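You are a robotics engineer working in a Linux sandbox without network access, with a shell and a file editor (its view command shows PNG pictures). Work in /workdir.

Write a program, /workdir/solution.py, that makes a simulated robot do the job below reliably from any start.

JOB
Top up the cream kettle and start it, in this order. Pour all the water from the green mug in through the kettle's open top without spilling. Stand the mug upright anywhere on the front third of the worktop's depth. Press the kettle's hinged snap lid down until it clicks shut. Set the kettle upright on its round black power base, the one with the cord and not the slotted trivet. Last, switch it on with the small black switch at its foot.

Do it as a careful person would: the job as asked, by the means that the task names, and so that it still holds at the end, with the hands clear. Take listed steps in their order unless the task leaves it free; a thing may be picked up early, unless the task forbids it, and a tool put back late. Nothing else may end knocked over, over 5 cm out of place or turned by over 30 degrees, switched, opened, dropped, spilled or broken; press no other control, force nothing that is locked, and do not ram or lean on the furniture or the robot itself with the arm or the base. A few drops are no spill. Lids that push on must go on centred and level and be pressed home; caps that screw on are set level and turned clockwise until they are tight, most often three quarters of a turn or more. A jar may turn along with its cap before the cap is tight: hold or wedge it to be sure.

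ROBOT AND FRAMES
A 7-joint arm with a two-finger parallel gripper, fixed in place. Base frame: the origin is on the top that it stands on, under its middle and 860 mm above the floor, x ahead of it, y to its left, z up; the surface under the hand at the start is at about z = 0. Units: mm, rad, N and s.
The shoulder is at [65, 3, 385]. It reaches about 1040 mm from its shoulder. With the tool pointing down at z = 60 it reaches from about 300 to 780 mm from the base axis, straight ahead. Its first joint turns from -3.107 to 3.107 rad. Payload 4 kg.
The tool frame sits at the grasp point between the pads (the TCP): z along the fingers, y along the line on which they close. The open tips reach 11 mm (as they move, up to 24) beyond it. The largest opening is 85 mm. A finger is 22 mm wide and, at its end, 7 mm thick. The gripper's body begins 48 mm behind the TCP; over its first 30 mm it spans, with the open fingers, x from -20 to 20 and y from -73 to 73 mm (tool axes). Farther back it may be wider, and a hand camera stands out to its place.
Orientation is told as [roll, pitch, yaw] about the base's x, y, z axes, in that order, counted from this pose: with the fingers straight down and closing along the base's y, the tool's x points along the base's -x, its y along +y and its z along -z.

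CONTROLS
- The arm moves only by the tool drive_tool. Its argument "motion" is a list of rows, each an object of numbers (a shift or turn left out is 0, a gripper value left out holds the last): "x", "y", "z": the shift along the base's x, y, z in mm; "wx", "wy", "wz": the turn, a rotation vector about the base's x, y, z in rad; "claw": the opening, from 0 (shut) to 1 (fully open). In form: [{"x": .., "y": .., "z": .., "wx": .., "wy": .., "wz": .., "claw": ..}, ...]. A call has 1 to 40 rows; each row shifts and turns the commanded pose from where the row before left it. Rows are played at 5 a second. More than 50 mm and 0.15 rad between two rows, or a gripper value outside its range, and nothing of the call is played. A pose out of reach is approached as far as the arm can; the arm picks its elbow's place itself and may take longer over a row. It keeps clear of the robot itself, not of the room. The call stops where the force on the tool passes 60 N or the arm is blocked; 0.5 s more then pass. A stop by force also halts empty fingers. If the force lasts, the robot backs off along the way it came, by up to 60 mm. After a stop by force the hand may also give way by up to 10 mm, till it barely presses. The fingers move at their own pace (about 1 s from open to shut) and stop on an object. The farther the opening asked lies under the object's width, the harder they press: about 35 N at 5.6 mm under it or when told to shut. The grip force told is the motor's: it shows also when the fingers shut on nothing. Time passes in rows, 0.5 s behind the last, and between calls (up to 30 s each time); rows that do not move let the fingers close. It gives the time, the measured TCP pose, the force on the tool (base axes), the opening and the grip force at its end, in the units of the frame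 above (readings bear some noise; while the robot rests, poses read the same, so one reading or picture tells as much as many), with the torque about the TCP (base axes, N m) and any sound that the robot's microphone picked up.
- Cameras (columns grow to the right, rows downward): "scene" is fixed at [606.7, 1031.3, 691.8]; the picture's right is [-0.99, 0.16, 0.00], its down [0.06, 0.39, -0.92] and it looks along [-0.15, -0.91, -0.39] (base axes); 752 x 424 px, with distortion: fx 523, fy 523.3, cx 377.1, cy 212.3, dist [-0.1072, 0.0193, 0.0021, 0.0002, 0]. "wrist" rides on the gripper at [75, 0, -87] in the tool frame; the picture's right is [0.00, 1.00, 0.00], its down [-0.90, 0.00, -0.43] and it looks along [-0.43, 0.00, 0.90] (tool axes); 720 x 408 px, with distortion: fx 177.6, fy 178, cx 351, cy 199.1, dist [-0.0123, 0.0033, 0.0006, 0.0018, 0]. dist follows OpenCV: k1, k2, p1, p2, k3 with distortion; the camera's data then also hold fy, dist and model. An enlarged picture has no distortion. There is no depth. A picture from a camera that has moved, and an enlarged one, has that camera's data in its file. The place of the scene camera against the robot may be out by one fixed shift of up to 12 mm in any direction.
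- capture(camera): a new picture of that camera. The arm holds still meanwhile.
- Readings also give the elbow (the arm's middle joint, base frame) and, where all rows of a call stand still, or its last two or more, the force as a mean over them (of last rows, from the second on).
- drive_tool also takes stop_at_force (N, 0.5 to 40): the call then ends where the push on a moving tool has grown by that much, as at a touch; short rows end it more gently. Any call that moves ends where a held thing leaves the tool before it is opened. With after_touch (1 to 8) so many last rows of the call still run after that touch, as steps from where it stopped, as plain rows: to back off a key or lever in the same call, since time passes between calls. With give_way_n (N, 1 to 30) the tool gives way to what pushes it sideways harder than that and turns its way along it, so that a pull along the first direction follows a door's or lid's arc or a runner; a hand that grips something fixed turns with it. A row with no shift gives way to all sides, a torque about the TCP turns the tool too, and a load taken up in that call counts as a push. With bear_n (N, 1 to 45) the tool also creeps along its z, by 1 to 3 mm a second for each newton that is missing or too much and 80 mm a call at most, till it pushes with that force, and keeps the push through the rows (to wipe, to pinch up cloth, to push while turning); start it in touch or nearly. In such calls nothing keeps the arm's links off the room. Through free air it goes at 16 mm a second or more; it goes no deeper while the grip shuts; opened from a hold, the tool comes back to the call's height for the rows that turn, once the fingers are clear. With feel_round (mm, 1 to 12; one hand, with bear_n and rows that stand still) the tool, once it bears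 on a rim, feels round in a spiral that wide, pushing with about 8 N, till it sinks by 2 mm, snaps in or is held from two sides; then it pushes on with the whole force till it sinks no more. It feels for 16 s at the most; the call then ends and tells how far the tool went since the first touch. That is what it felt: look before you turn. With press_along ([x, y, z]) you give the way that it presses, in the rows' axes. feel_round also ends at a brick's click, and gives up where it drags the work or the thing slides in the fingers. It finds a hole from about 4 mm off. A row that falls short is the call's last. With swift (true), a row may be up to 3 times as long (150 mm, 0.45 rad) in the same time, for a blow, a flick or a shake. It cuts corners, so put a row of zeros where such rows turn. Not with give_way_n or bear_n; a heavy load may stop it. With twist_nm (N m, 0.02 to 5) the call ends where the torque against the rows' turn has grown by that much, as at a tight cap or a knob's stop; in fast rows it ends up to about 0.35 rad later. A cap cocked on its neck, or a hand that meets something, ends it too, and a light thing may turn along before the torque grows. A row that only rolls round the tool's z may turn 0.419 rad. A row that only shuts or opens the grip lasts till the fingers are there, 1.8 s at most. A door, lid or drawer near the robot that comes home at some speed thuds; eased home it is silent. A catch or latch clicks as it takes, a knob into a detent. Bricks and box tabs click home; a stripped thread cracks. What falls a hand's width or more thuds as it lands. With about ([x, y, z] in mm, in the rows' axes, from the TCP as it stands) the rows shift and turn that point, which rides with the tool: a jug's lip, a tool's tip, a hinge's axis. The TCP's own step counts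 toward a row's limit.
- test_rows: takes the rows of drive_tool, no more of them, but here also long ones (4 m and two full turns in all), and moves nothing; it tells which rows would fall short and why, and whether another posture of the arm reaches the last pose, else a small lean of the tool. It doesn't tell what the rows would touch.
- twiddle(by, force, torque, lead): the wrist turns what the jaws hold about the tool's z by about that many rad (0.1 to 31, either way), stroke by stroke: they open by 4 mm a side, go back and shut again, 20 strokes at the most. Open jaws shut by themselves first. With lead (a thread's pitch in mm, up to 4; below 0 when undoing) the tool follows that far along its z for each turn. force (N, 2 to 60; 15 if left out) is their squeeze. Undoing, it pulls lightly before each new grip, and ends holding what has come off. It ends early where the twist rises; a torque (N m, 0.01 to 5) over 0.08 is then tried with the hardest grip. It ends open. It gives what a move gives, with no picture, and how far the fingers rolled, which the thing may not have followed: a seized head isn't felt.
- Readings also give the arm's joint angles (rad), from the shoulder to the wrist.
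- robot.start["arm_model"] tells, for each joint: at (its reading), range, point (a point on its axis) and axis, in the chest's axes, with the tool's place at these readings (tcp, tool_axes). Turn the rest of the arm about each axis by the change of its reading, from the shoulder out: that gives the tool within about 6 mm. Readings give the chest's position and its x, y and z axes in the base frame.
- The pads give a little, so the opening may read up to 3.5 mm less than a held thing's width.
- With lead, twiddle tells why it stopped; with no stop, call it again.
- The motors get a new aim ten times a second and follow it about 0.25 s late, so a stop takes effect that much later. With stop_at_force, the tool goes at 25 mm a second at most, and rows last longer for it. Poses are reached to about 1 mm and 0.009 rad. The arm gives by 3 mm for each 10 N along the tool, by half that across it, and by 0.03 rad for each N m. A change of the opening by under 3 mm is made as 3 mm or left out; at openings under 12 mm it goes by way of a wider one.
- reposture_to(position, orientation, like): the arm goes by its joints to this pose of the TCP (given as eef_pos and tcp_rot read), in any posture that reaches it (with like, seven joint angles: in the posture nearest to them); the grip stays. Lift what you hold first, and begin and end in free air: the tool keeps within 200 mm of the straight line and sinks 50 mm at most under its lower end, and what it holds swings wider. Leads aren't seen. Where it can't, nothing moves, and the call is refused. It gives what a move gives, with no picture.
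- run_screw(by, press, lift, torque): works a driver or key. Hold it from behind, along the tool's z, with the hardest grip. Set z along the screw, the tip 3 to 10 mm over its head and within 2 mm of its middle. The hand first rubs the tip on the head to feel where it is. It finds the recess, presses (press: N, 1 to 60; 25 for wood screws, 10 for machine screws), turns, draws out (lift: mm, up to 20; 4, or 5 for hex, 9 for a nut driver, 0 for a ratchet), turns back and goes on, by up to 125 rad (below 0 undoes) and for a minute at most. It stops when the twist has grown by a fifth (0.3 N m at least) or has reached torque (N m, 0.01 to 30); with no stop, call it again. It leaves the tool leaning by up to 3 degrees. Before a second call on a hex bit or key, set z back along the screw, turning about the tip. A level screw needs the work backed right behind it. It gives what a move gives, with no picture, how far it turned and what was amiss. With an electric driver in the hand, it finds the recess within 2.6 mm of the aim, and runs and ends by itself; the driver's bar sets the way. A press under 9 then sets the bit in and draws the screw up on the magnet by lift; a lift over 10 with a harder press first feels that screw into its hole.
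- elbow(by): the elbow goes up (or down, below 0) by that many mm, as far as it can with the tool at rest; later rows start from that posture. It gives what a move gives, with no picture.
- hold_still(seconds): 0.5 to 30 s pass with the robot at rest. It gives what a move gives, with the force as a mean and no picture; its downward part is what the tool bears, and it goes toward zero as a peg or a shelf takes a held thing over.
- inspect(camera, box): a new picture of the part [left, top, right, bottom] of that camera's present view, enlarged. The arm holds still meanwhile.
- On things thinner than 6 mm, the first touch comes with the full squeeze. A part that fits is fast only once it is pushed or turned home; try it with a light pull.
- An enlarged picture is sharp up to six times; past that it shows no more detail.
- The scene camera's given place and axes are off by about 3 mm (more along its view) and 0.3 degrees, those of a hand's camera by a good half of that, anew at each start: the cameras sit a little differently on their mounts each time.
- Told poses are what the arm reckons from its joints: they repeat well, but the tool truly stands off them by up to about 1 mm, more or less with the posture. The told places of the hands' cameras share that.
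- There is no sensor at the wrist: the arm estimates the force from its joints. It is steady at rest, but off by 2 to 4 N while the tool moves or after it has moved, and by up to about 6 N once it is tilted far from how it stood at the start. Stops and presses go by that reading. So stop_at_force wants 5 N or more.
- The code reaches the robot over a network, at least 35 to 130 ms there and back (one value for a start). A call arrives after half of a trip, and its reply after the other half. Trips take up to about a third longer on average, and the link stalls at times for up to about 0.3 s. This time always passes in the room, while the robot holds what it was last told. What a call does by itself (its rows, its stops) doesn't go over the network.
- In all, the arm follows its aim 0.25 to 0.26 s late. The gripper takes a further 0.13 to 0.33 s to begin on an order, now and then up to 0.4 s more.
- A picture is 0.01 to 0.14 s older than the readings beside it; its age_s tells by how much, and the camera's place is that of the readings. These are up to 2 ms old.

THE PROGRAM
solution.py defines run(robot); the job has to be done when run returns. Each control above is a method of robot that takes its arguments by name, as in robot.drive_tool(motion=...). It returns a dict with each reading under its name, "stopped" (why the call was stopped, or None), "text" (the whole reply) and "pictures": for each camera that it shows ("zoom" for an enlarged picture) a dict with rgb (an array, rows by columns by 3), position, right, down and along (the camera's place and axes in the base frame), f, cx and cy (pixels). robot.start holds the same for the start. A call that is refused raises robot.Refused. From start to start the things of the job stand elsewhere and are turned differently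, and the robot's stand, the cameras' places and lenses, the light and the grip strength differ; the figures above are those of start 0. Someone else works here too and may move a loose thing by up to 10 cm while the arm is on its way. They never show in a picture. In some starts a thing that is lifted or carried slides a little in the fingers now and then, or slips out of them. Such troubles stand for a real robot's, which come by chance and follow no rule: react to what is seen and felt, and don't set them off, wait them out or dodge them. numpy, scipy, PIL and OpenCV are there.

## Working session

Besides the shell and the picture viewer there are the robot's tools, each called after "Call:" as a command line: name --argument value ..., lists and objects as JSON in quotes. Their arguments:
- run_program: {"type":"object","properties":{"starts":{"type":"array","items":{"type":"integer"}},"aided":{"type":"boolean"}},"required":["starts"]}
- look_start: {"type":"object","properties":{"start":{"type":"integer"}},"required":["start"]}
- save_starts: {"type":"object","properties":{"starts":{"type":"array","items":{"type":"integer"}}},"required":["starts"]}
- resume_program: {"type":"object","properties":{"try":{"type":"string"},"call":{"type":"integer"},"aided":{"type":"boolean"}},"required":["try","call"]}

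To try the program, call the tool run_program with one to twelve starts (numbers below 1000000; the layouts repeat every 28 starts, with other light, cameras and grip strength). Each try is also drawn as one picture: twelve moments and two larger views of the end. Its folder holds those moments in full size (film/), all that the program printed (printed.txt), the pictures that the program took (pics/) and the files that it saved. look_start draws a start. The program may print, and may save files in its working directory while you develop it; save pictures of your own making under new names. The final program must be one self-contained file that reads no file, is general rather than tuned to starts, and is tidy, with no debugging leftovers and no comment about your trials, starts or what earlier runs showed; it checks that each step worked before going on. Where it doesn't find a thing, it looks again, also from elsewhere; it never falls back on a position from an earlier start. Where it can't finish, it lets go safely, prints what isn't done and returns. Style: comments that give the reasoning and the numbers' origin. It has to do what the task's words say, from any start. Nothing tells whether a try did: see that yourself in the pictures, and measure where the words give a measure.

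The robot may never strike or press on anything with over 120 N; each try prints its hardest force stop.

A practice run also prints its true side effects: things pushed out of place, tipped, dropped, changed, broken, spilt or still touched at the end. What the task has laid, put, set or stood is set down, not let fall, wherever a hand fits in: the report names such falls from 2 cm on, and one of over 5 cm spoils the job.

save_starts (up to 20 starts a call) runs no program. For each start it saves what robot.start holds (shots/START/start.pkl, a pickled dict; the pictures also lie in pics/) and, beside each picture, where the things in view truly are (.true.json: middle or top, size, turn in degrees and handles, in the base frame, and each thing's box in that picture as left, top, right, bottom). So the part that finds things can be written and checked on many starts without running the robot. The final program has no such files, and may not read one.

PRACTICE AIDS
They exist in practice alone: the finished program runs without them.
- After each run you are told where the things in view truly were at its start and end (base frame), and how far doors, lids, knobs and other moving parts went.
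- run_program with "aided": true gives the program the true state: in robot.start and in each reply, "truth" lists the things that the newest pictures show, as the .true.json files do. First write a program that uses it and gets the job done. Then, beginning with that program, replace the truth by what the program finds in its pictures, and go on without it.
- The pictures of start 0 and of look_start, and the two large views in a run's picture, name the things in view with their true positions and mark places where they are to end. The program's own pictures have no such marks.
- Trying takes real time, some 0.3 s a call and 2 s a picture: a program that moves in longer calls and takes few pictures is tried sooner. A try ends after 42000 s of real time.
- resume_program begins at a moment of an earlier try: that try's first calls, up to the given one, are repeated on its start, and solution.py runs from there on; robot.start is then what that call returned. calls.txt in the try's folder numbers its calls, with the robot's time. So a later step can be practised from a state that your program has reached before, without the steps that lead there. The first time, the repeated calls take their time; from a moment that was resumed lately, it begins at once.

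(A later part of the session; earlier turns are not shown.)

Call:
run_program --starts '[601,602,606,594,629,630,588,589,590,593,595,598]' --aided false

```text
start 601: the program ran to its end; ended at 698 s after 376 calls; force stops 0; side effects: none; picture: runs/039_start601/film.png
truly, at the start (base frame, mm): mug middle [404.0, -25.0, 48.0], turned 145.0 degrees; kettle middle [808.0, -6.0, 98.0], turned -36.0 degrees; worktop top [164.0, -32.0, 0.0], turned 180.0 degrees; kettle lid middle [826.0, -18.0, 256.0], turned to 81.9 degrees (shut 0.0, open 82.0); kettle base top [699.0, -537.0, 17.0], turned 10.0 degrees; kettle switch middle [771.0, -98.0, 22.0], turned to -0.0 degrees (shut 0.0, open 14.0)
truly, at the end (base frame, mm): mug middle [381.0, -29.0, 48.0], turned -148.0 degrees; kettle middle [728.0, -34.0, 98.0], turned -165.0 degrees; worktop top [164.0, -32.0, 0.0], turned 180.0 degrees; kettle lid middle [755.0, -27.0, 199.0], turned to -0.0 degrees (shut 0.0, open 82.0); kettle base top [686.0, -538.0, 17.0], turned -64.0 degrees; kettle switch middle [679.0, 53.0, 22.0], turned to 0.0 degrees (shut 0.0, open 14.0); tumbler middle [500.0, -560.0, 626.0], turned 180.0 degrees; mug middle [360.0, -560.0, 628.0], turned 155.0 degrees; aubergine middle [619.0, -350.0, 62.0], turned -168.0 degrees; kettle base plug middle [650.0, -631.0, 160.0], turned 180.0 degrees; aubergine middle [599.0, -235.0, 63.0], turned 172.0 degrees
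truly, parts that move: kettle lid turns from 0 (shut) to 82 (open) degrees: 81.9 at the start, -0 to 81.9 on the way, -0 at the end; kettle switch turns from 0 (shut) to 14 (open) degrees: -0 at the start, -0 to -0 on the way, 0 at the end; kitchen scale tare button slides from 0 (shut) to 2 (open) mm: -0 at the start, -0 to -0 on the way, -0 at the end; top wide drawer slides from 0 (shut) to 380 (open) mm: 0 at the start, 0 to 0 on the way, 0 at the end
Trying to set the kettle on its base: a move was stopped: stopped in row 6: the force on the tool changed by as much as was asked; the commanded pose now lies on the row's line, as far along as the tool got.
Trying to set the kettle on its base: the cord still lies across the base.
Trying to set the kettle on its base: the cord still lies across the base.
Trying to set the kettle on its base: the cord still lies across the base.
Trying to set the kettle on its base: the cord still lies across the base.
Trying to set the kettle on its base: the cord still lies across the base.
Not done: set the kettle on its base; switch it on
calls 376 real 2297 cpu 89

start 602: the program ran to its end; ended at 209 s after 117 calls; force stops 0; side effects: none; picture: runs/039_start602/film.png
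truly, at the start (base frame, mm): mug middle [358.0, 16.0, 48.0], turned 100.0 degrees; kettle middle [720.0, -12.0, 98.0], turned 174.0 degrees; kettle lid middle [698.0, -10.0, 256.0], turned to 81.9 degrees (shut 0.0, open 82.0); kettle base top [717.0, -496.0, 17.0], turned 180.0 degrees; kettle switch middle [706.0, 86.0, 22.0], turned to -0.0 degrees (shut 0.0, open 14.0); mug middle [260.0, -560.0, 628.0], turned 155.0 degrees; tumbler middle [400.0, -560.0, 626.0], turned 180.0 degrees
truly, at the end (base frame, mm): mug middle [355.0, -9.0, 48.0], turned 95.0 degrees; kettle middle [691.0, -500.0, 114.0], turned -175.0 degrees; kettle lid middle [719.0, -499.0, 215.0], turned to -0.0 degrees (shut 0.0, open 82.0); kettle switch middle [659.0, -407.0, 29.0], turned to 14.0 degrees (shut 0.0, open 14.0); aubergine middle [519.0, -350.0, 62.0], turned -168.0 degrees; kettle base middle [717.0, -496.0, 12.0], turned 160.0 degrees; aubergine middle [499.0, -235.0, 63.0], turned 172.0 degrees; wooden board middle [470.0, -290.0, 11.0], turned -177.0 degrees; kettle base plug middle [550.0, -631.0, 160.0], turned 180.0 degrees; kettle base cord middle [575.0, -604.0, 38.0]; trivet middle [420.0, -525.0, 9.0], turned 180.0 degrees; onion middle [345.0, -350.0, 61.0], turned 180.0 degrees; garlic bulb middle [340.0, -240.0, 48.0], turned 180.0 degrees; top wide drawer middle [612.0, -96.0, -128.0], slid to 0.0 (shut 0.0, open 380.0)
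truly, parts that move: kettle lid turns from 0 (shut) to 82 (open) degrees: 81.9 at the start, -0 to 81.9 on the way, -0 at the end; kettle switch turns from 0 (shut) to 14 (open) degrees: -0 at the start, -0 to 14 on the way, 14 at the end; top wide drawer slides from 0 (shut) to 380 (open) mm: 0 at the start, 0 to 0 on the way, 0 at the end; kitchen scale tare button slides from 0 (shut) to 2 (open) mm: -0 at the start, -0 to -0 on the way, -0 at the end
Done.
calls 117 real 1327 cpu 27

start 606: the program ran to its end; ended at 253 s after 128 calls; force stops 0; side effects: none; picture: runs/039_start606/film.png
truly, at the start (base frame, mm): mug middle [419.0, -43.0, 48.0], turned 65.0 degrees; kettle middle [687.0, 4.0, 98.0], turned -56.0 degrees; worktop top [114.0, -32.0, 0.0], turned 180.0 degrees; kettle lid middle [700.0, -14.0, 256.0], turned to 81.9 degrees (shut 0.0, open 82.0); kettle base top [817.0, -482.0, 17.0], turned -158.0 degrees; kettle switch middle [620.0, -70.0, 22.0], turned to -0.0 degrees (shut 0.0, open 14.0); mug middle [310.0, -560.0, 628.0], turned 155.0 degrees; tumbler middle [450.0, -560.0, 626.0], turned 180.0 degrees; onion middle [395.0, -350.0, 61.0], turned 180.0 degrees; garlic bulb middle [390.0, -240.0, 48.0], turned 180.0 degrees
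truly, at the end (base frame, mm): mug middle [299.0, -10.0, 48.0], turned 41.0 degrees; kettle middle [790.0, -495.0, 114.0], turned -165.0 degrees; kettle lid middle [817.0, -488.0, 215.0], turned to -0.0 degrees (shut 0.0, open 82.0); kettle switch middle [742.0, -409.0, 29.0], turned to 14.0 degrees (shut 0.0, open 14.0); aubergine middle [569.0, -350.0, 62.0], turned -168.0 degrees; kettle base middle [817.0, -482.0, 12.0], turned -178.0 degrees; aubergine middle [549.0, -235.0, 63.0], turned 172.0 degrees; wooden board middle [520.0, -290.0, 11.0], turned -177.0 degrees; kettle base cord middle [685.0, -606.0, 51.0]; kettle base plug middle [600.0, -631.0, 160.0], turned 180.0 degrees; trivet middle [470.0, -525.0, 9.0], turned 180.0 degrees; onion middle [395.0, -350.0, 61.0], turned 180.0 degrees; garlic bulb middle [390.0, -240.0, 48.0], turned 180.0 degrees; top wide drawer middle [662.0, -96.0, -128.0], slid to 0.0 (shut 0.0, open 380.0)
truly, parts that move: kettle lid turns from 0 (shut) to 82 (open) degrees: 81.9 at the start, -0 to 81.9 on the way, -0 at the end; kettle switch turns from 0 (shut) to 14 (open) degrees: -0 at the start, -0 to 14 on the way, 14 at the end; top wide drawer slides from 0 (shut) to 380 (open) mm: 0 at the start, 0 to 0 on the way, 0 at the end; kitchen scale tare button slides from 0 (shut) to 2 (open) mm: -0 at the start, -0 to -0 on the way, -0 at the end
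Done.
calls 128 real 1515 cpu 49

start 594: the program ran to its end; ended at 718 s after 415 calls; force stops 0; side effects: none; picture: runs/039_start594/film.png
truly, at the start (base frame, mm): mug middle [370.0, 28.0, 48.0], turned -172.0 degrees; kettle middle [669.0, -26.0, 98.0], turned -161.0 degrees; worktop top [114.0, -32.0, 0.0], turned 180.0 degrees; kettle lid middle [649.0, -33.0, 256.0], turned to 81.9 degrees (shut 0.0, open 82.0); kettle base top [784.0, -538.0, 17.0], turned 102.0 degrees; kettle switch middle [615.0, 57.0, 22.0], turned to -0.0 degrees (shut 0.0, open 14.0)
truly, at the end (base frame, mm): mug middle [312.0, -36.0, 48.0], turned -108.0 degrees; kettle middle [668.0, -84.0, 98.0], turned -166.0 degrees; kettle lid middle [695.0, -77.0, 199.0], turned to -0.0 degrees (shut 0.0, open 82.0); kettle base top [784.0, -538.0, 17.0], turned 102.0 degrees; kettle switch middle [620.0, 4.0, 22.0], turned to 0.0 degrees (shut 0.0, open 14.0); aubergine middle [569.0, -350.0, 62.0], turned -168.0 degrees; tumbler middle [450.0, -560.0, 626.0], turned 180.0 degrees; kettle base plug middle [600.0, -631.0, 160.0], turned 180.0 degrees; aubergine middle [549.0, -235.0, 63.0], turned 172.0 degrees; kettle base cord middle [633.0, -548.0, 51.0]; wooden board middle [520.0, -290.0, 11.0], turned -177.0 degrees
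truly, parts that move: kettle lid turns from 0 (shut) to 82 (open) degrees: 81.9 at the start, -0 to 81.9 on the way, -0 at the end; kettle switch turns from 0 (shut) to 14 (open) degrees: -0 at the start, -0 to -0 on the way, 0 at the end; kitchen scale tare button slides from 0 (shut) to 2 (open) mm: -0 at the start, -0 to -0 on the way, -0 at the end; top wide drawer slides from 0 (shut) to 380 (open) mm: 0 at the start, 0 to 0 on the way, 0 at the end
Trying to pour the water: a move was stopped: stopped in row 3: the force on the tool changed by as much as was asked; the commanded pose now lies on the row's line, as far along as the tool got.
Trying to pour the water: the mug has slid in the fingers.
Trying to pour the water: the mug has slid in the fingers.
Trying to pour the water: the mug has slid in the fingers.
Trying to set the kettle on its base: the kettle is not seen in the hand.
Trying to set the kettle on its base: there is no clear way to reach the base.
Trying to set the kettle on its base: there is no clear way to take the kettle.
Trying to set the kettle on its base: there is no clear way to take the kettle.
Trying to set the kettle on its base: there is no clear way to take the kettle.
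Trying to set the kettle on its base: there is no clear way to take the kettle.
Not done: set the kettle on its base; switch it on
calls 415 real 2420 cpu 118

start 629: the program ran to its end; ended at 616 s after 317 calls; force stops 0; side effects: none; picture: runs/039_start629/film.png
truly, at the start (base frame, mm): mug middle [404.0, -25.0, 48.0], turned 145.0 degrees; kettle middle [808.0, -6.0, 98.0], turned -36.0 degrees; worktop top [164.0, -32.0, 0.0], turned 180.0 degrees; kettle lid middle [826.0, -18.0, 256.0], turned to 81.9 degrees (shut 0.0, open 82.0); kettle base top [699.0, -537.0, 17.0], turned 10.0 degrees; kettle switch middle [771.0, -98.0, 22.0], turned to -0.0 degrees (shut 0.0, open 14.0)
truly, at the end (base frame, mm): mug middle [406.0, -34.0, 48.0], turned -62.0 degrees; kettle middle [705.0, -547.0, 127.0], turned -174.0 degrees; worktop top [164.0, -32.0, 0.0], turned 180.0 degrees; kettle lid middle [738.0, -539.0, 226.0], turned to -0.0 degrees (shut 0.0, open 82.0); kettle base top [685.0, -540.0, 17.0], turned -41.0 degrees; kettle switch middle [668.0, -457.0, 48.0], turned to 0.0 degrees (shut 0.0, open 14.0); kettle base plug middle [650.0, -631.0, 160.0], turned 180.0 degrees; trivet middle [507.0, -522.0, 9.0], turned -178.0 degrees; kettle base cord middle [706.0, -583.0, 47.0]; aubergine middle [619.0, -350.0, 62.0], turned -168.0 degrees; kettle base middle [685.0, -540.0, 12.0], turned -61.0 degrees; onion middle [445.0, -350.0, 61.0], turned 180.0 degrees; wooden board middle [570.0, -290.0, 11.0], turned -177.0 degrees; aubergine middle [599.0, -235.0, 63.0], turned 172.0 degrees; garlic bulb middle [440.0, -240.0, 48.0], turned 180.0 degrees; serving bowl middle [280.0, -515.0, 38.0], turned 180.0 degrees
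truly, parts that move: kettle lid turns from 0 (shut) to 82 (open) degrees: 81.9 at the start, -0 to 81.9 on the way, -0 at the end; kettle switch turns from 0 (shut) to 14 (open) degrees: -0 at the start, -0 to -0 on the way, 0 at the end; kitchen scale tare button slides from 0 (shut) to 2 (open) mm: -0 at the start, -0 to -0 on the way, -0 at the end; top wide drawer slides from 0 (shut) to 380 (open) mm: 0 at the start, 0 to 0 on the way, 0 at the end
Trying to pour the water: the mug has slid in the fingers.
Trying to pour the water: the mug has slid in the fingers.
Trying to set the kettle on its base: the cord still lies across the base.
Trying to set the kettle on its base: the kettle is not seen standing anywhere.
Trying to set the kettle on its base: the kettle is not seen standing anywhere.
Trying to set the kettle on its base: the kettle is not seen standing anywhere.
Trying to set the kettle on its base: the kettle is not seen standing anywhere.
Trying to set the kettle on its base: the kettle is not seen standing anywhere.
Not done: set the kettle on its base; switch it on
calls 317 real 2047 cpu 117

start 630: the program ran to its end; ended at 266 s after 144 calls; force stops 0; side effects: none; picture: runs/039_start630/film.png
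truly, at the start (base frame, mm): mug middle [358.0, 17.0, 48.0], turned 100.0 degrees; kettle middle [720.0, -12.0, 98.0], turned 174.0 degrees; kettle lid middle [698.0, -10.0, 256.0], turned to 81.9 degrees (shut 0.0, open 82.0); kettle base top [717.0, -496.0, 17.0], turned -180.0 degrees; kettle switch middle [706.0, 87.0, 22.0], turned to -0.0 degrees (shut 0.0, open 14.0)
truly, at the end (base frame, mm): mug middle [355.0, -1.0, 48.0], turned 96.0 degrees; kettle middle [695.0, -516.0, 114.0], turned -146.0 degrees; kettle lid middle [719.0, -501.0, 215.0], turned to -0.0 degrees (shut 0.0, open 82.0); kettle switch middle [623.0, -449.0, 29.0], turned to 14.0 degrees (shut 0.0, open 14.0); aubergine middle [520.0, -350.0, 62.0], turned -168.0 degrees; kettle base middle [717.0, -496.0, 12.0], turned 160.0 degrees; kettle base plug middle [550.0, -631.0, 160.0], turned -180.0 degrees; aubergine middle [499.0, -235.0, 63.0], turned 172.0 degrees; kettle base cord middle [575.0, -604.0, 38.0]; wooden board middle [470.0, -290.0, 11.0], turned -177.0 degrees; trivet middle [420.0, -525.0, 9.0], turned -180.0 degrees; onion middle [345.0, -350.0, 61.0], turned -180.0 degrees; garlic bulb middle [340.0, -240.0, 48.0], turned -180.0 degrees; top wide drawer middle [612.0, -96.0, -128.0], slid to 0.0 (shut 0.0, open 380.0)
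truly, parts that move: kettle lid turns from 0 (shut) to 82 (open) degrees: 81.9 at the start, -0 to 81.9 on the way, -0 at the end; kettle switch turns from 0 (shut) to 14 (open) degrees: -0 at the start, -0 to 14 on the way, 14 at the end; top wide drawer slides from 0 (shut) to 380 (open) mm: 0 at the start, 0 to 0 on the way, 0 at the end; kitchen scale tare button slides from 0 (shut) to 2 (open) mm: -0 at the start, -0 to -0 on the way, -0 at the end
Done.
calls 144 real 1345 cpu 27

start 588: the program ran to its end; ended at 408 s after 205 calls; force stops 0; side effects: none; picture: runs/039_start588/film.png
truly, at the start (base frame, mm): mug middle [357.0, 17.0, 48.0], turned 138.0 degrees; kettle middle [621.0, -1.0, 98.0], turned 155.0 degrees; worktop top [114.0, -32.0, 0.0], turned 180.0 degrees; kettle lid middle [601.0, 8.0, 256.0], turned to 81.9 degrees (shut 0.0, open 82.0); kettle base top [767.0, -496.0, 17.0], turned 180.0 degrees; kettle switch middle [640.0, 97.0, 22.0], turned to -0.0 degrees (shut 0.0, open 14.0)
truly, at the end (base frame, mm): mug middle [255.0, -36.0, 48.0], turned -109.0 degrees; kettle middle [741.0, -512.0, 114.0], turned -156.0 degrees; worktop top [114.0, -32.0, 0.0], turned 180.0 degrees; kettle lid middle [766.0, -501.0, 215.0], turned to -0.0 degrees (shut 0.0, open 82.0); kettle switch middle [679.0, -434.0, 38.0], turned to 0.0 degrees (shut 0.0, open 14.0); kettle base plug middle [600.0, -631.0, 160.0], turned 180.0 degrees; kettle base cord middle [625.0, -604.0, 38.0]; aubergine middle [569.0, -350.0, 62.0], turned -168.0 degrees; kettle base middle [767.0, -496.0, 12.0], turned 160.0 degrees; trivet middle [470.0, -525.0, 9.0], turned 180.0 degrees; wooden board middle [520.0, -290.0, 11.0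], turned -177.0 degrees; aubergine middle [549.0, -235.0, 63.0], turned 172.0 degrees; onion middle [395.0, -350.0, 61.0], turned 180.0 degrees; garlic bulb middle [390.0, -240.0, 48.0], turned 180.0 degrees; serving bowl middle [230.0, -515.0, 38.0], turned 180.0 degrees
truly, parts that move: kettle lid turns from 0 (shut) to 82 (open) degrees: 81.9 at the start, -0 to 81.9 on the way, -0 at the end; kettle switch turns from 0 (shut) to 14 (open) degrees: -0 at the start, -0 to -0 on the way, 0 at the end; kitchen scale tare button slides from 0 (shut) to 2 (open) mm: -0 at the start, -0 to -0 on the way, -0 at the end; top wide drawer slides from 0 (shut) to 380 (open) mm: 0 at the start, 0 to 0 on the way, 0 at the end
Trying to set the kettle on its base: there is no clear way to reach the base.
Trying to set the kettle on its base: there is no clear way to put the kettle down.
Trying to set the kettle on its base: there is no clear way to reach the base.
Trying to set the kettle on its base: there is no clear way to put the kettle down.
Trying to set the kettle on its base: there is no clear way to put the kettle down.
Trying to set the kettle on its base: there is no clear way to put the kettle down.
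Not done: set the kettle on its base; switch it on
calls 205 real 1889 cpu 77

start 589: the program ran to its end; ended at 332 s after 165 calls; force stops 0; side effects: none; picture: runs/039_start589/film.png
truly, at the start (base frame, mm): mug middle [323.0, 38.0, 48.0], turned 21.0 degrees; kettle middle [499.0, 3.0, 98.0], turned 83.0 degrees; kettle lid middle [501.0, 25.0, 256.0], turned to 81.9 degrees (shut 0.0, open 82.0); kettle base top [717.0, -496.0, 17.0], turned 180.0 degrees; kettle switch middle [598.0, 14.0, 22.0], turned to -0.0 degrees (shut 0.0, open 14.0)
truly, at the end (base frame, mm): mug middle [246.0, -34.0, 48.0], turned -57.0 degrees; kettle middle [690.0, -500.0, 114.0], turned -176.0 degrees; kettle lid middle [718.0, -499.0, 215.0], turned to -0.0 degrees (shut 0.0, open 82.0); kettle switch middle [660.0, -406.0, 29.0], turned to 14.0 degrees (shut 0.0, open 14.0); aubergine middle [519.0, -350.0, 62.0], turned -168.0 degrees; kettle base middle [717.0, -496.0, 12.0], turned 160.0 degrees; aubergine middle [499.0, -235.0, 63.0], turned 172.0 degrees; wooden board middle [470.0, -290.0, 11.0], turned -177.0 degrees; kettle base plug middle [550.0, -631.0, 160.0], turned 180.0 degrees; kettle base cord middle [575.0, -604.0, 38.0]; trivet middle [420.0, -525.0, 9.0], turned 180.0 degrees; onion middle [345.0, -350.0, 61.0], turned 180.0 degrees; garlic bulb middle [340.0, -240.0, 48.0], turned 180.0 degrees
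truly, parts that move: kettle lid turns from 0 (shut) to 82 (open) degrees: 81.9 at the start, -0 to 81.9 on the way, -0 at the end; kettle switch turns from 0 (shut) to 14 (open) degrees: -0 at the start, -0 to 14 on the way, 14 at the end; kitchen scale tare button slides from 0 (shut) to 2 (open) mm: -0 at the start, -0 to -0 on the way, -0 at the end; top wide drawer slides from 0 (shut) to 380 (open) mm: 0 at the start, 0 to 0 on the way, 0 at the end
Done.
calls 165 real 1620 cpu 52

start 590: the program ran to its end; ended at 233 s after 132 calls; force stops 0; side effects: none; picture: runs/039_start590/film.png
truly, at the start (base frame, mm): mug middle [399.0, -77.0, 48.0], turned 98.0 degrees; kettle middle [631.0, -5.0, 98.0], turned 131.0 degrees; worktop top [115.0, -32.0, 0.0], turned 180.0 degrees; kettle lid middle [617.0, 11.0, 256.0], turned to 81.9 degrees (shut 0.0, open 82.0); kettle base top [695.0, -500.0, 17.0], turned 113.0 degrees; kettle switch middle [688.0, 76.0, 22.0], turned to -0.0 degrees (shut 0.0, open 14.0); tumbler middle [450.0, -560.0, 626.0], turned 180.0 degrees; mug middle [310.0, -560.0, 628.0], turned 155.0 degrees
truly, at the end (base frame, mm): mug middle [301.0, -13.0, 48.0], turned 29.0 degrees; kettle middle [671.0, -515.0, 114.0], turned -156.0 degrees; worktop top [115.0, -32.0, 0.0], turned 180.0 degrees; kettle lid middle [697.0, -504.0, 215.0], turned to -0.0 degrees (shut 0.0, open 82.0); kettle switch middle [610.0, -437.0, 29.0], turned to 14.0 degrees (shut 0.0, open 14.0); aubergine middle [570.0, -350.0, 62.0], turned -168.0 degrees; kettle base cord middle [580.0, -544.0, 54.0]; aubergine middle [549.0, -235.0, 63.0], turned 172.0 degrees; kettle base middle [695.0, -500.0, 12.0], turned 93.0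 degrees; wooden board middle [520.0, -290.0, 11.0], turned -177.0 degrees; trivet middle [470.0, -525.0, 9.0], turned 180.0 degrees; onion middle [395.0, -350.0, 61.0], turned -180.0 degrees; garlic bulb middle [390.0, -240.0, 48.0], turned -180.0 degrees; serving bowl middle [230.0, -515.0, 38.0], turned 180.0 degrees; top wide drawer middle [663.0, -96.0, -128.0], slid to 0.0 (shut 0.0, open 380.0); kitchen scale middle [225.0, -285.0, 9.0], turned 180.0 degrees
truly, parts that move: kettle lid turns from 0 (shut) to 82 (open) degrees: 81.9 at the start, -0 to 81.9 on the way, -0 at the end; kettle switch turns from 0 (shut) to 14 (open) degrees: -0 at the start, -0 to 14 on the way, 14 at the end; kitchen scale tare button slides from 0 (shut) to 2 (open) mm: -0 at the start, -0 to -0 on the way, -0 at the end; top wide drawer slides from 0 (shut) to 380 (open) mm: 0 at the start, 0 to 0 on the way, 0 at the end
Done.
calls 132 real 1474 cpu 22

start 593: the program ran to its end; ended at 394 s after 195 calls; force stops 0; side effects: none; picture: runs/039_start593/film.png
truly, at the start (base frame, mm): mug middle [314.0, -32.0, 48.0], turned 164.0 degrees; kettle middle [571.0, -25.0, 98.0], turned 83.0 degrees; kettle lid middle [573.0, -3.0, 256.0], turned to 81.9 degrees (shut 0.0, open 82.0); kettle base top [717.0, -496.0, 17.0], turned -180.0 degrees; kettle switch middle [670.0, -13.0, 22.0], turned to -0.0 degrees (shut 0.0, open 14.0); tumbler middle [400.0, -560.0, 626.0], turned 180.0 degrees; mug middle [260.0, -560.0, 628.0], turned 155.0 degrees; onion middle [345.0, -350.0, 61.0], turned -180.0 degrees; garlic bulb middle [340.0, -240.0, 48.0], turned -180.0 degrees; aubergine middle [499.0, -235.0, 63.0], turned 172.0 degrees; aubergine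 middle [520.0, -350.0, 62.0], turned -168.0 degrees; wooden board middle [470.0, -290.0, 11.0], turned -177.0 degrees
truly, at the end (base frame, mm): mug middle [239.0, -39.0, 48.0], turned -95.0 degrees; kettle middle [688.0, -505.0, 114.0], turned -172.0 degrees; kettle lid middle [716.0, -502.0, 215.0], turned to -0.0 degrees (shut 0.0, open 82.0); kettle switch middle [651.0, -414.0, 29.0], turned to 14.0 degrees (shut 0.0, open 14.0); aubergine middle [520.0, -350.0, 62.0], turned -168.0 degrees; kettle base middle [717.0, -496.0, 12.0], turned 160.0 degrees; aubergine middle [499.0, -235.0, 63.0], turned 172.0 degrees; wooden board middle [470.0, -290.0, 11.0], turned -177.0 degrees; kettle base plug middle [550.0, -631.0, 160.0], turned -180.0 degrees; kettle base cord middle [575.0, -604.0, 38.0]; trivet middle [420.0, -525.0, 9.0], turned -180.0 degrees; onion middle [345.0, -350.0, 61.0], turned -180.0 degrees; garlic bulb middle [340.0, -240.0, 48.0], turned -180.0 degrees
truly, parts that move: kettle lid turns from 0 (shut) to 82 (open) degrees: 81.9 at the start, -0 to 81.9 on the way, -0 at the end; kettle switch turns from 0 (shut) to 14 (open) degrees: -0 at the start, -0 to 14 on the way, 14 at the end; top wide drawer slides from 0 (shut) to 380 (open) mm: 0 at the start, 0 to 0 on the way, 0 at the end; kitchen scale tare button slides from 0 (shut) to 2 (open) mm: -0 at the start, -0 to -0 on the way, -0 at the end
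Trying to pour the water: a move was stopped: stopped in row 4: the force on the tool changed by as much as was asked; the commanded pose now lies on the row's line, as far along as the tool got.
Done.
calls 195 real 1833 cpu 96

start 595: the program ran to its end; ended at 326 s after 158 calls; force stops 0; side effects: none; picture: runs/039_start595/film.png
truly, at the start (base frame, mm): mug middle [314.0, 203.0, 48.0], turned -106.0 degrees; kettle middle [468.0, 484.0, 98.0], turned 136.0 degrees; kettle lid middle [452.0, 499.0, 256.0], turned to 81.9 degrees (shut 0.0, open 82.0); kettle base top [858.0, 156.0, 17.0], turned -135.0 degrees; kettle switch middle [517.0, 571.0, 22.0], turned to -0.0 degrees (shut 0.0, open 14.0)
truly, at the end (base frame, mm): mug middle [241.0, 193.0, 48.0], turned 2.0 degrees; kettle middle [841.0, 135.0, 114.0], turned -134.0 degrees; kettle lid middle [861.0, 155.0, 215.0], turned to -0.0 degrees (shut 0.0, open 82.0); kettle switch middle [756.0, 185.0, 29.0], turned to 14.0 degrees (shut 0.0, open 14.0); aubergine middle [615.0, 120.0, 62.0], turned -123.0 degrees; kettle base middle [858.0, 156.0, 12.0], turned -155.0 degrees; aubergine middle [519.0, 187.0, 63.0], turned -143.0 degrees; kettle base plug middle [835.0, -57.0, 160.0], turned -135.0 degrees; wooden board middle [537.0, 127.0, 11.0], turned -132.0 degrees; kettle base cord middle [834.0, -20.0, 38.0]; trivet middle [668.0, -74.0, 9.0], turned -135.0 degrees; onion middle [491.0, -3.0, 61.0], turned -135.0 degrees; garlic bulb middle [410.0, 71.0, 48.0], turned -135.0 degrees
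truly, parts that move: kettle lid turns from 0 (shut) to 82 (open) degrees: 81.9 at the start, -0 to 81.9 on the way, -0 at the end; kettle switch turns from 0 (shut) to 14 (open) degrees: -0 at the start, -0 to 14 on the way, 14 at the end; top wide drawer slides from 0 (shut) to 380 (open) mm: 0 at the start, 0 to 0 on the way, 0 at the end; kitchen scale tare button slides from 0 (shut) to 2 (open) mm: -0 at the start, -0 to -0 on the way, -0 at the end
Done.
calls 158 real 1720 cpu 74

start 598: the program ran to its end; ended at 377 s after 191 calls; force stops 0; side effects: none; picture: runs/039_start598/film.png
truly, at the start (base frame, mm): mug middle [284.0, 216.0, 48.0], turned -175.0 degrees; kettle middle [418.0, 401.0, 98.0], turned 20.0 degrees; kettle lid middle [438.0, 409.0, 256.0], turned to 81.9 degrees (shut 0.0, open 82.0); kettle base top [858.0, 156.0, 17.0], turned -135.0 degrees; kettle switch middle [474.0, 319.0, 22.0], turned to -0.0 degrees (shut 0.0, open 14.0)
truly, at the end (base frame, mm): mug middle [218.0, 182.0, 48.0], turned 22.0 degrees; kettle middle [842.0, 132.0, 114.0], turned -131.0 degrees; kettle lid middle [861.0, 153.0, 215.0], turned to -0.0 degrees (shut 0.0, open 82.0); kettle switch middle [755.0, 178.0, 29.0], turned to 14.0 degrees (shut 0.0, open 14.0); aubergine middle [615.0, 120.0, 62.0], turned -123.0 degrees; kettle base middle [858.0, 156.0, 12.0], turned -155.0 degrees; aubergine middle [519.0, 187.0, 63.0], turned -143.0 degrees; wooden board middle [537.0, 127.0, 11.0], turned -132.0 degrees; kettle base plug middle [835.0, -57.0, 160.0], turned -135.0 degrees; kettle base cord middle [834.0, -20.0, 38.0]; trivet middle [668.0, -74.0, 9.0], turned -135.0 degrees; onion middle [491.0, -3.0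, 61.0], turned -135.0 degrees; garlic bulb middle [410.0, 71.0, 48.0], turned -135.0 degrees; top wide drawer middle [501.0, 365.0, -128.0], slid to 0.0 (shut 0.0, open 380.0)
truly, parts that move: kettle lid turns from 0 (shut) to 82 (open) degrees: 81.9 at the start, -0 to 81.9 on the way, -0 at the end; kettle switch turns from 0 (shut) to 14 (open) degrees: -0 at the start, -0 to 14 on the way, 14 at the end; top wide drawer slides from 0 (shut) to 380 (open) mm: 0 at the start, 0 to 0 on the way, 0 at the end; kitchen scale tare button slides from 0 (shut) to 2 (open) mm: -0 at the start, -0 to -0 on the way, -0 at the end
Trying to pour the water: there is no clear way to take the mug.
Done.
calls 191 real 1733 cpu 95
```

```bash
cd /workdir && cut -c1-190 runs/039_start588/spy.txt | awk '/find_base/{f=1} f' | head -120
```

```text
    LOOK 19 call 99 clear_base>find_base>look
    find base at [ 771 -500    0] chg - ERR - q 0.56 [178 177] 0.5s lid 0
    plan plan view 1.67 0.0s
    LOOK 20 call 104 clear_base>find_base>look
    find base at [ 771 -500    0] chg [0 1 0] [0 0 0] ERR - q 0.52 [295 178] 0.1s lid 0
    plan make_ready seat_kettle None 0.1s
    plan make_ready seat_kettle 0.17 0.2s
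    plan make_ready seat_kettle 0.85 0.2s
  107 come_to drive 207.1 [568  23 273] F [2 0 1] w 46.2 0   
    LOOK 21 call 109 shift>come_to>look
    find kettle at [650 -15   0] chg [0 0 0] [0 0 0] ERR - q 0.46 [ 628 1328] 0.1s lid 0
  110 grasp drive 208.6 [568  24 274] F [1 0 0] w 46.2 0   
  111 grasp drive 212.8 [561  27 184] F [0 0 3] w 46.2 0   
  112 shift drive 214.3 [561  27 184] F [-1  2  3] w 23.7 37   
  113 shift drive 217.7 [582 -44 188] F [-1  0 -5] w 23.7 37   
  114 shift drive 219.1 [582 -45 185] F [-1  0 -2] w 23.7 37   
  115 shift drive 220.7 [582 -45 185] F [-1  1  1] w 46.2 0   
  116 let_go drive 224.8 [589 -43 277] F [ 0  2 -1] w 46.2 0   
    LOOK 22 call 118 make_ready>shift>look
    find kettle at [679 -27   0] chg [-1 -1  0] [0 0 0] ERR - q 0.45 [ 630 1278] 0.1s lid 0
    plan make_ready seat_kettle 0.91 0.2s
    LOOK 23 call 124 seat_kettle>come_to>look
    find kettle at [678 -28   0] chg [-1 -1  0] [0 0 0] ERR - q 0.38 [2355 1227] 0.1s lid 0
  125 grasp drive 236.3 [540  26 154] F [-1  2  1] w 46.2 0   
  126 grasp drive 240.5 [556 -58 123] F [0 0 2] w 46.2 0   
  127 seat_kett drive 242.1 [556 -58 122] F [3 0 2] w 24.4 35   
  128 seat_kett drive 245.4 [556 -57 140] F [  0  -1 -13] w 31.8 35   
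  129 seat_kett drive 248.2 [556 -56 272] F [ -1  -1 -15] w 35.9 32   
    LOOK 24 call 131 seat_kettle>check_hold>look
    in_hand kettle at [656 -27 127] chg [-4 33 -5] [ 2  0 14] ERR - q 0.23 [2916 1234] 1.9s tilt 13
    plan plan seat_kettle 1.51 0.0s
  132 seat_kett drive 258.0 [ 660 -560  274] F [  0   2 -13] w 35.5 32   
    LOOK 25 call 134 seat_kettle>check_hold>look
    in_hand kettle at [ 775 -513  147] chg [-1 -2  0] [-1  0 -1] ERR - q 0.18 [2976  789] 1.9s tilt 6
    plan plan seat_kettle None 0.0s
    TROUBLE there is no clear way to reach the base
    LOOK 26 call 136 run>free_hand>look
    in_hand kettle at [ 775 -514  147] chg [ 0 -1 -1] [0 0 0] ERR - q 0.20 [2994  788] 2.1s tilt 6
    plan plan put_down None 1.5s
    TROUBLE there is no clear way to put the kettle down
    LOOK 27 call 138 run>free_hand>look
    in_hand kettle at [ 774 -513  146] chg [-1  0 -1] [0 0 0] ERR - q 0.18 [2940  795] 2.1s tilt 6
    plan plan put_down 1.57 1.3s
  139 put_down drive 269.0 [ 663 -574  266] F [  0   0 -12] w 35.1 31   
  140 put_down drive 275.2 [542 -83 284] F [  0  -1 -14] w 35.1 31   
    LOOK 28 call 142 free_hand>put_down>look
    in_hand kettle at [662 -49 160] chg [  9 -26   1] [-5 -2 -6] ERR - q 0.23 [3036 1198] 2.4s tilt 6
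  143 carry drive 280.3 [547 -96 152] F [  1   0 -11] w 34.8 30   
    LOOK 29 call 145 free_hand>put_down>look
    in_hand kettle at [663 -60  25] chg [  1 -10  -1] [-2  0 -2] ERR - q 0.26 [3080 1129] 0.8s tilt 2
  146 set_down drive 283.1 [ 547 -100  140] F [  0   1 -13] w 34.8 30   
  147 put_down drive 286.3 [ 548 -100  125] F [  1   2 -11] w 34.8 30 stopped in row 14: the force on the tool changed by as much   
  148 put_down drive 287.5 [ 549 -101  125] F [ 0  2 -2] w 48.8 0   
  149 put_down drive 290.6 [544 -97 121] F [2 1 1] w 48.8 0   
  150 put_down drive 291.9 [544 -96 121] F [2 0 2] w 45.9 0   
  151 let_go drive 296.0 [522 -15 155] F [1 0 1] w 45.9 0   
    plan plan view 0.95 0.0s
  155 view drive 303.3 [484  55 506] F [0 1 0] w 84.7 0   
    LOOK 30 call 157 run>run>survey
    room [ 3.9 -4.4 -0.5]
    LOOK 31 call 159 run>survey>look
    find kettle at [669 -65   0] chg [ 4 -7  0] [ 0  0 -2] ERR - q 0.45 [ 843 1226] 0.1s lid 0
    plan plan view 1.14 0.0s
    LOOK 32 call 166 clear_base>find_base>look
    find base at [ 771 -499    0] chg [0 0 0] [0 0 0] ERR - q 0.54 [211 144] 0.1s lid 0
    plan plan view 1.78 0.0s
    LOOK 33 call 172 clear_base>find_base>look
    find base at [ 770 -499    0] chg [-1  0  0] [0 0 0] ERR - q 0.45 [336 143] 0.1s lid 0
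    plan make_ready seat_kettle 1.00 0.2s
  178 come_to drive 335.0 [528 -17 155] F [-1  0  0] w 45.9 0   
    LOOK 34 call 180 seat_kettle>come_to>look
    find kettle at [668 -65   0] chg [-1  0  0] [0 0 0] ERR - q 0.36 [2380 1172] 0.1s lid 0
  181 grasp drive 336.5 [527 -18 154] F [1 1 1] w 45.9 0   
  182 grasp drive 340.6 [ 548 -100  121] F [1 1 2] w 45.9 0   
  183 seat_kett drive 342.2 [ 548 -100  121] F [3 1 2] w 24.4 36   
  184 seat_kett drive 345.0 [548 -99 139] F [  2   0 -12] w 32.9 33   
  185 seat_kett drive 348.5 [548 -99 273] F [  0   0 -15] w 35.5 31   
    LOOK 35 call 187 seat_kettle>check_hold>look
    in_hand kettle at [652 -70 130] chg [-3 25 -6] [-1  0 13] ERR - q 0.21 [2826 1172] 2.4s tilt 15
    plan plan seat_kettle 1.85 0.0s
  188 seat_kett drive 358.4 [ 657 -559  276] F [  1  -1 -14] w 35.5 31   
    LOOK 36 call 190 seat_kettle>check_hold>look
    in_hand kettle at [ 773 -511  150] chg [ 0 -1  2] [ 0 -1 -1] ERR - q 0.19 [2946  806] 2.6s tilt 6
    plan plan seat_kettle None 0.1s
    TROUBLE there is no clear way to reach the base
    LOOK 37 call 192 run>free_hand>look
    in_hand kettle at [ 773 -511  151] chg [1 0 0] [0 0 0] ERR - q 0.18 [2958  801] 2.6s tilt 6
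    plan plan put_down None 2.0s
    TROUBLE there is no clear way to put the kettle down
    LOOK 38 call 194 run>free_hand>look
    in_hand kettle at [ 774 -511  151] chg [1 0 0] [0 0 0] ERR - q 0.17 [2898  799] 2.6s tilt 6
    plan plan put_down None 1.9s
    TROUBLE there is no clear way to put the kettle down
    LOOK 39 call 196 run>free_hand>look
    in_hand kettle at [ 774 -510  152] chg [0 1 2] [0 0 0] ERR - q 0.17 [2814  791] 3.0s tilt 6
    plan plan put_down None 2.1s
    TROUBLE there is no clear way to put the kettle down
    LOOK 40 call 198 give_up>free_hand>look
    in_hand kettle at [ 774 -512  150] chg [ 0 -2 -2] [0 0 0] ERR - q 0.17 [2940  797] 2.8s tilt 6
    plan plan put_down None 2.0s
    TROUBLE there is no clear way to put the kettle down
  199 run drive 388.0 [ 658 -558  207] F [  0  -1 -13] w 35.1 32   
  200 run drive 394.9 [ 657 -559  144] F [-2 -4 -3] w 35.1 31   
  201 run drive 397.3 [ 655 -562  138] F [-2 -1 -5] w 34.8 31 stopped in row 9: the force on the tool changed by as much a  
  202 give_up drive 398.9 [ 655 -562  138] F [0 0 0] w 49.2 0   
  203 give_up drive 401.7 [ 668 -564  145] F [-3  0  2] w 49.2 0   
  204 give_up drive 403.8 [ 667 -565  140] F [1 0 4] w 45.9 0   
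  205 let_go drive 408.0 [ 634 -486  173] F [ 0 -2  2] w 45.9 0   
```

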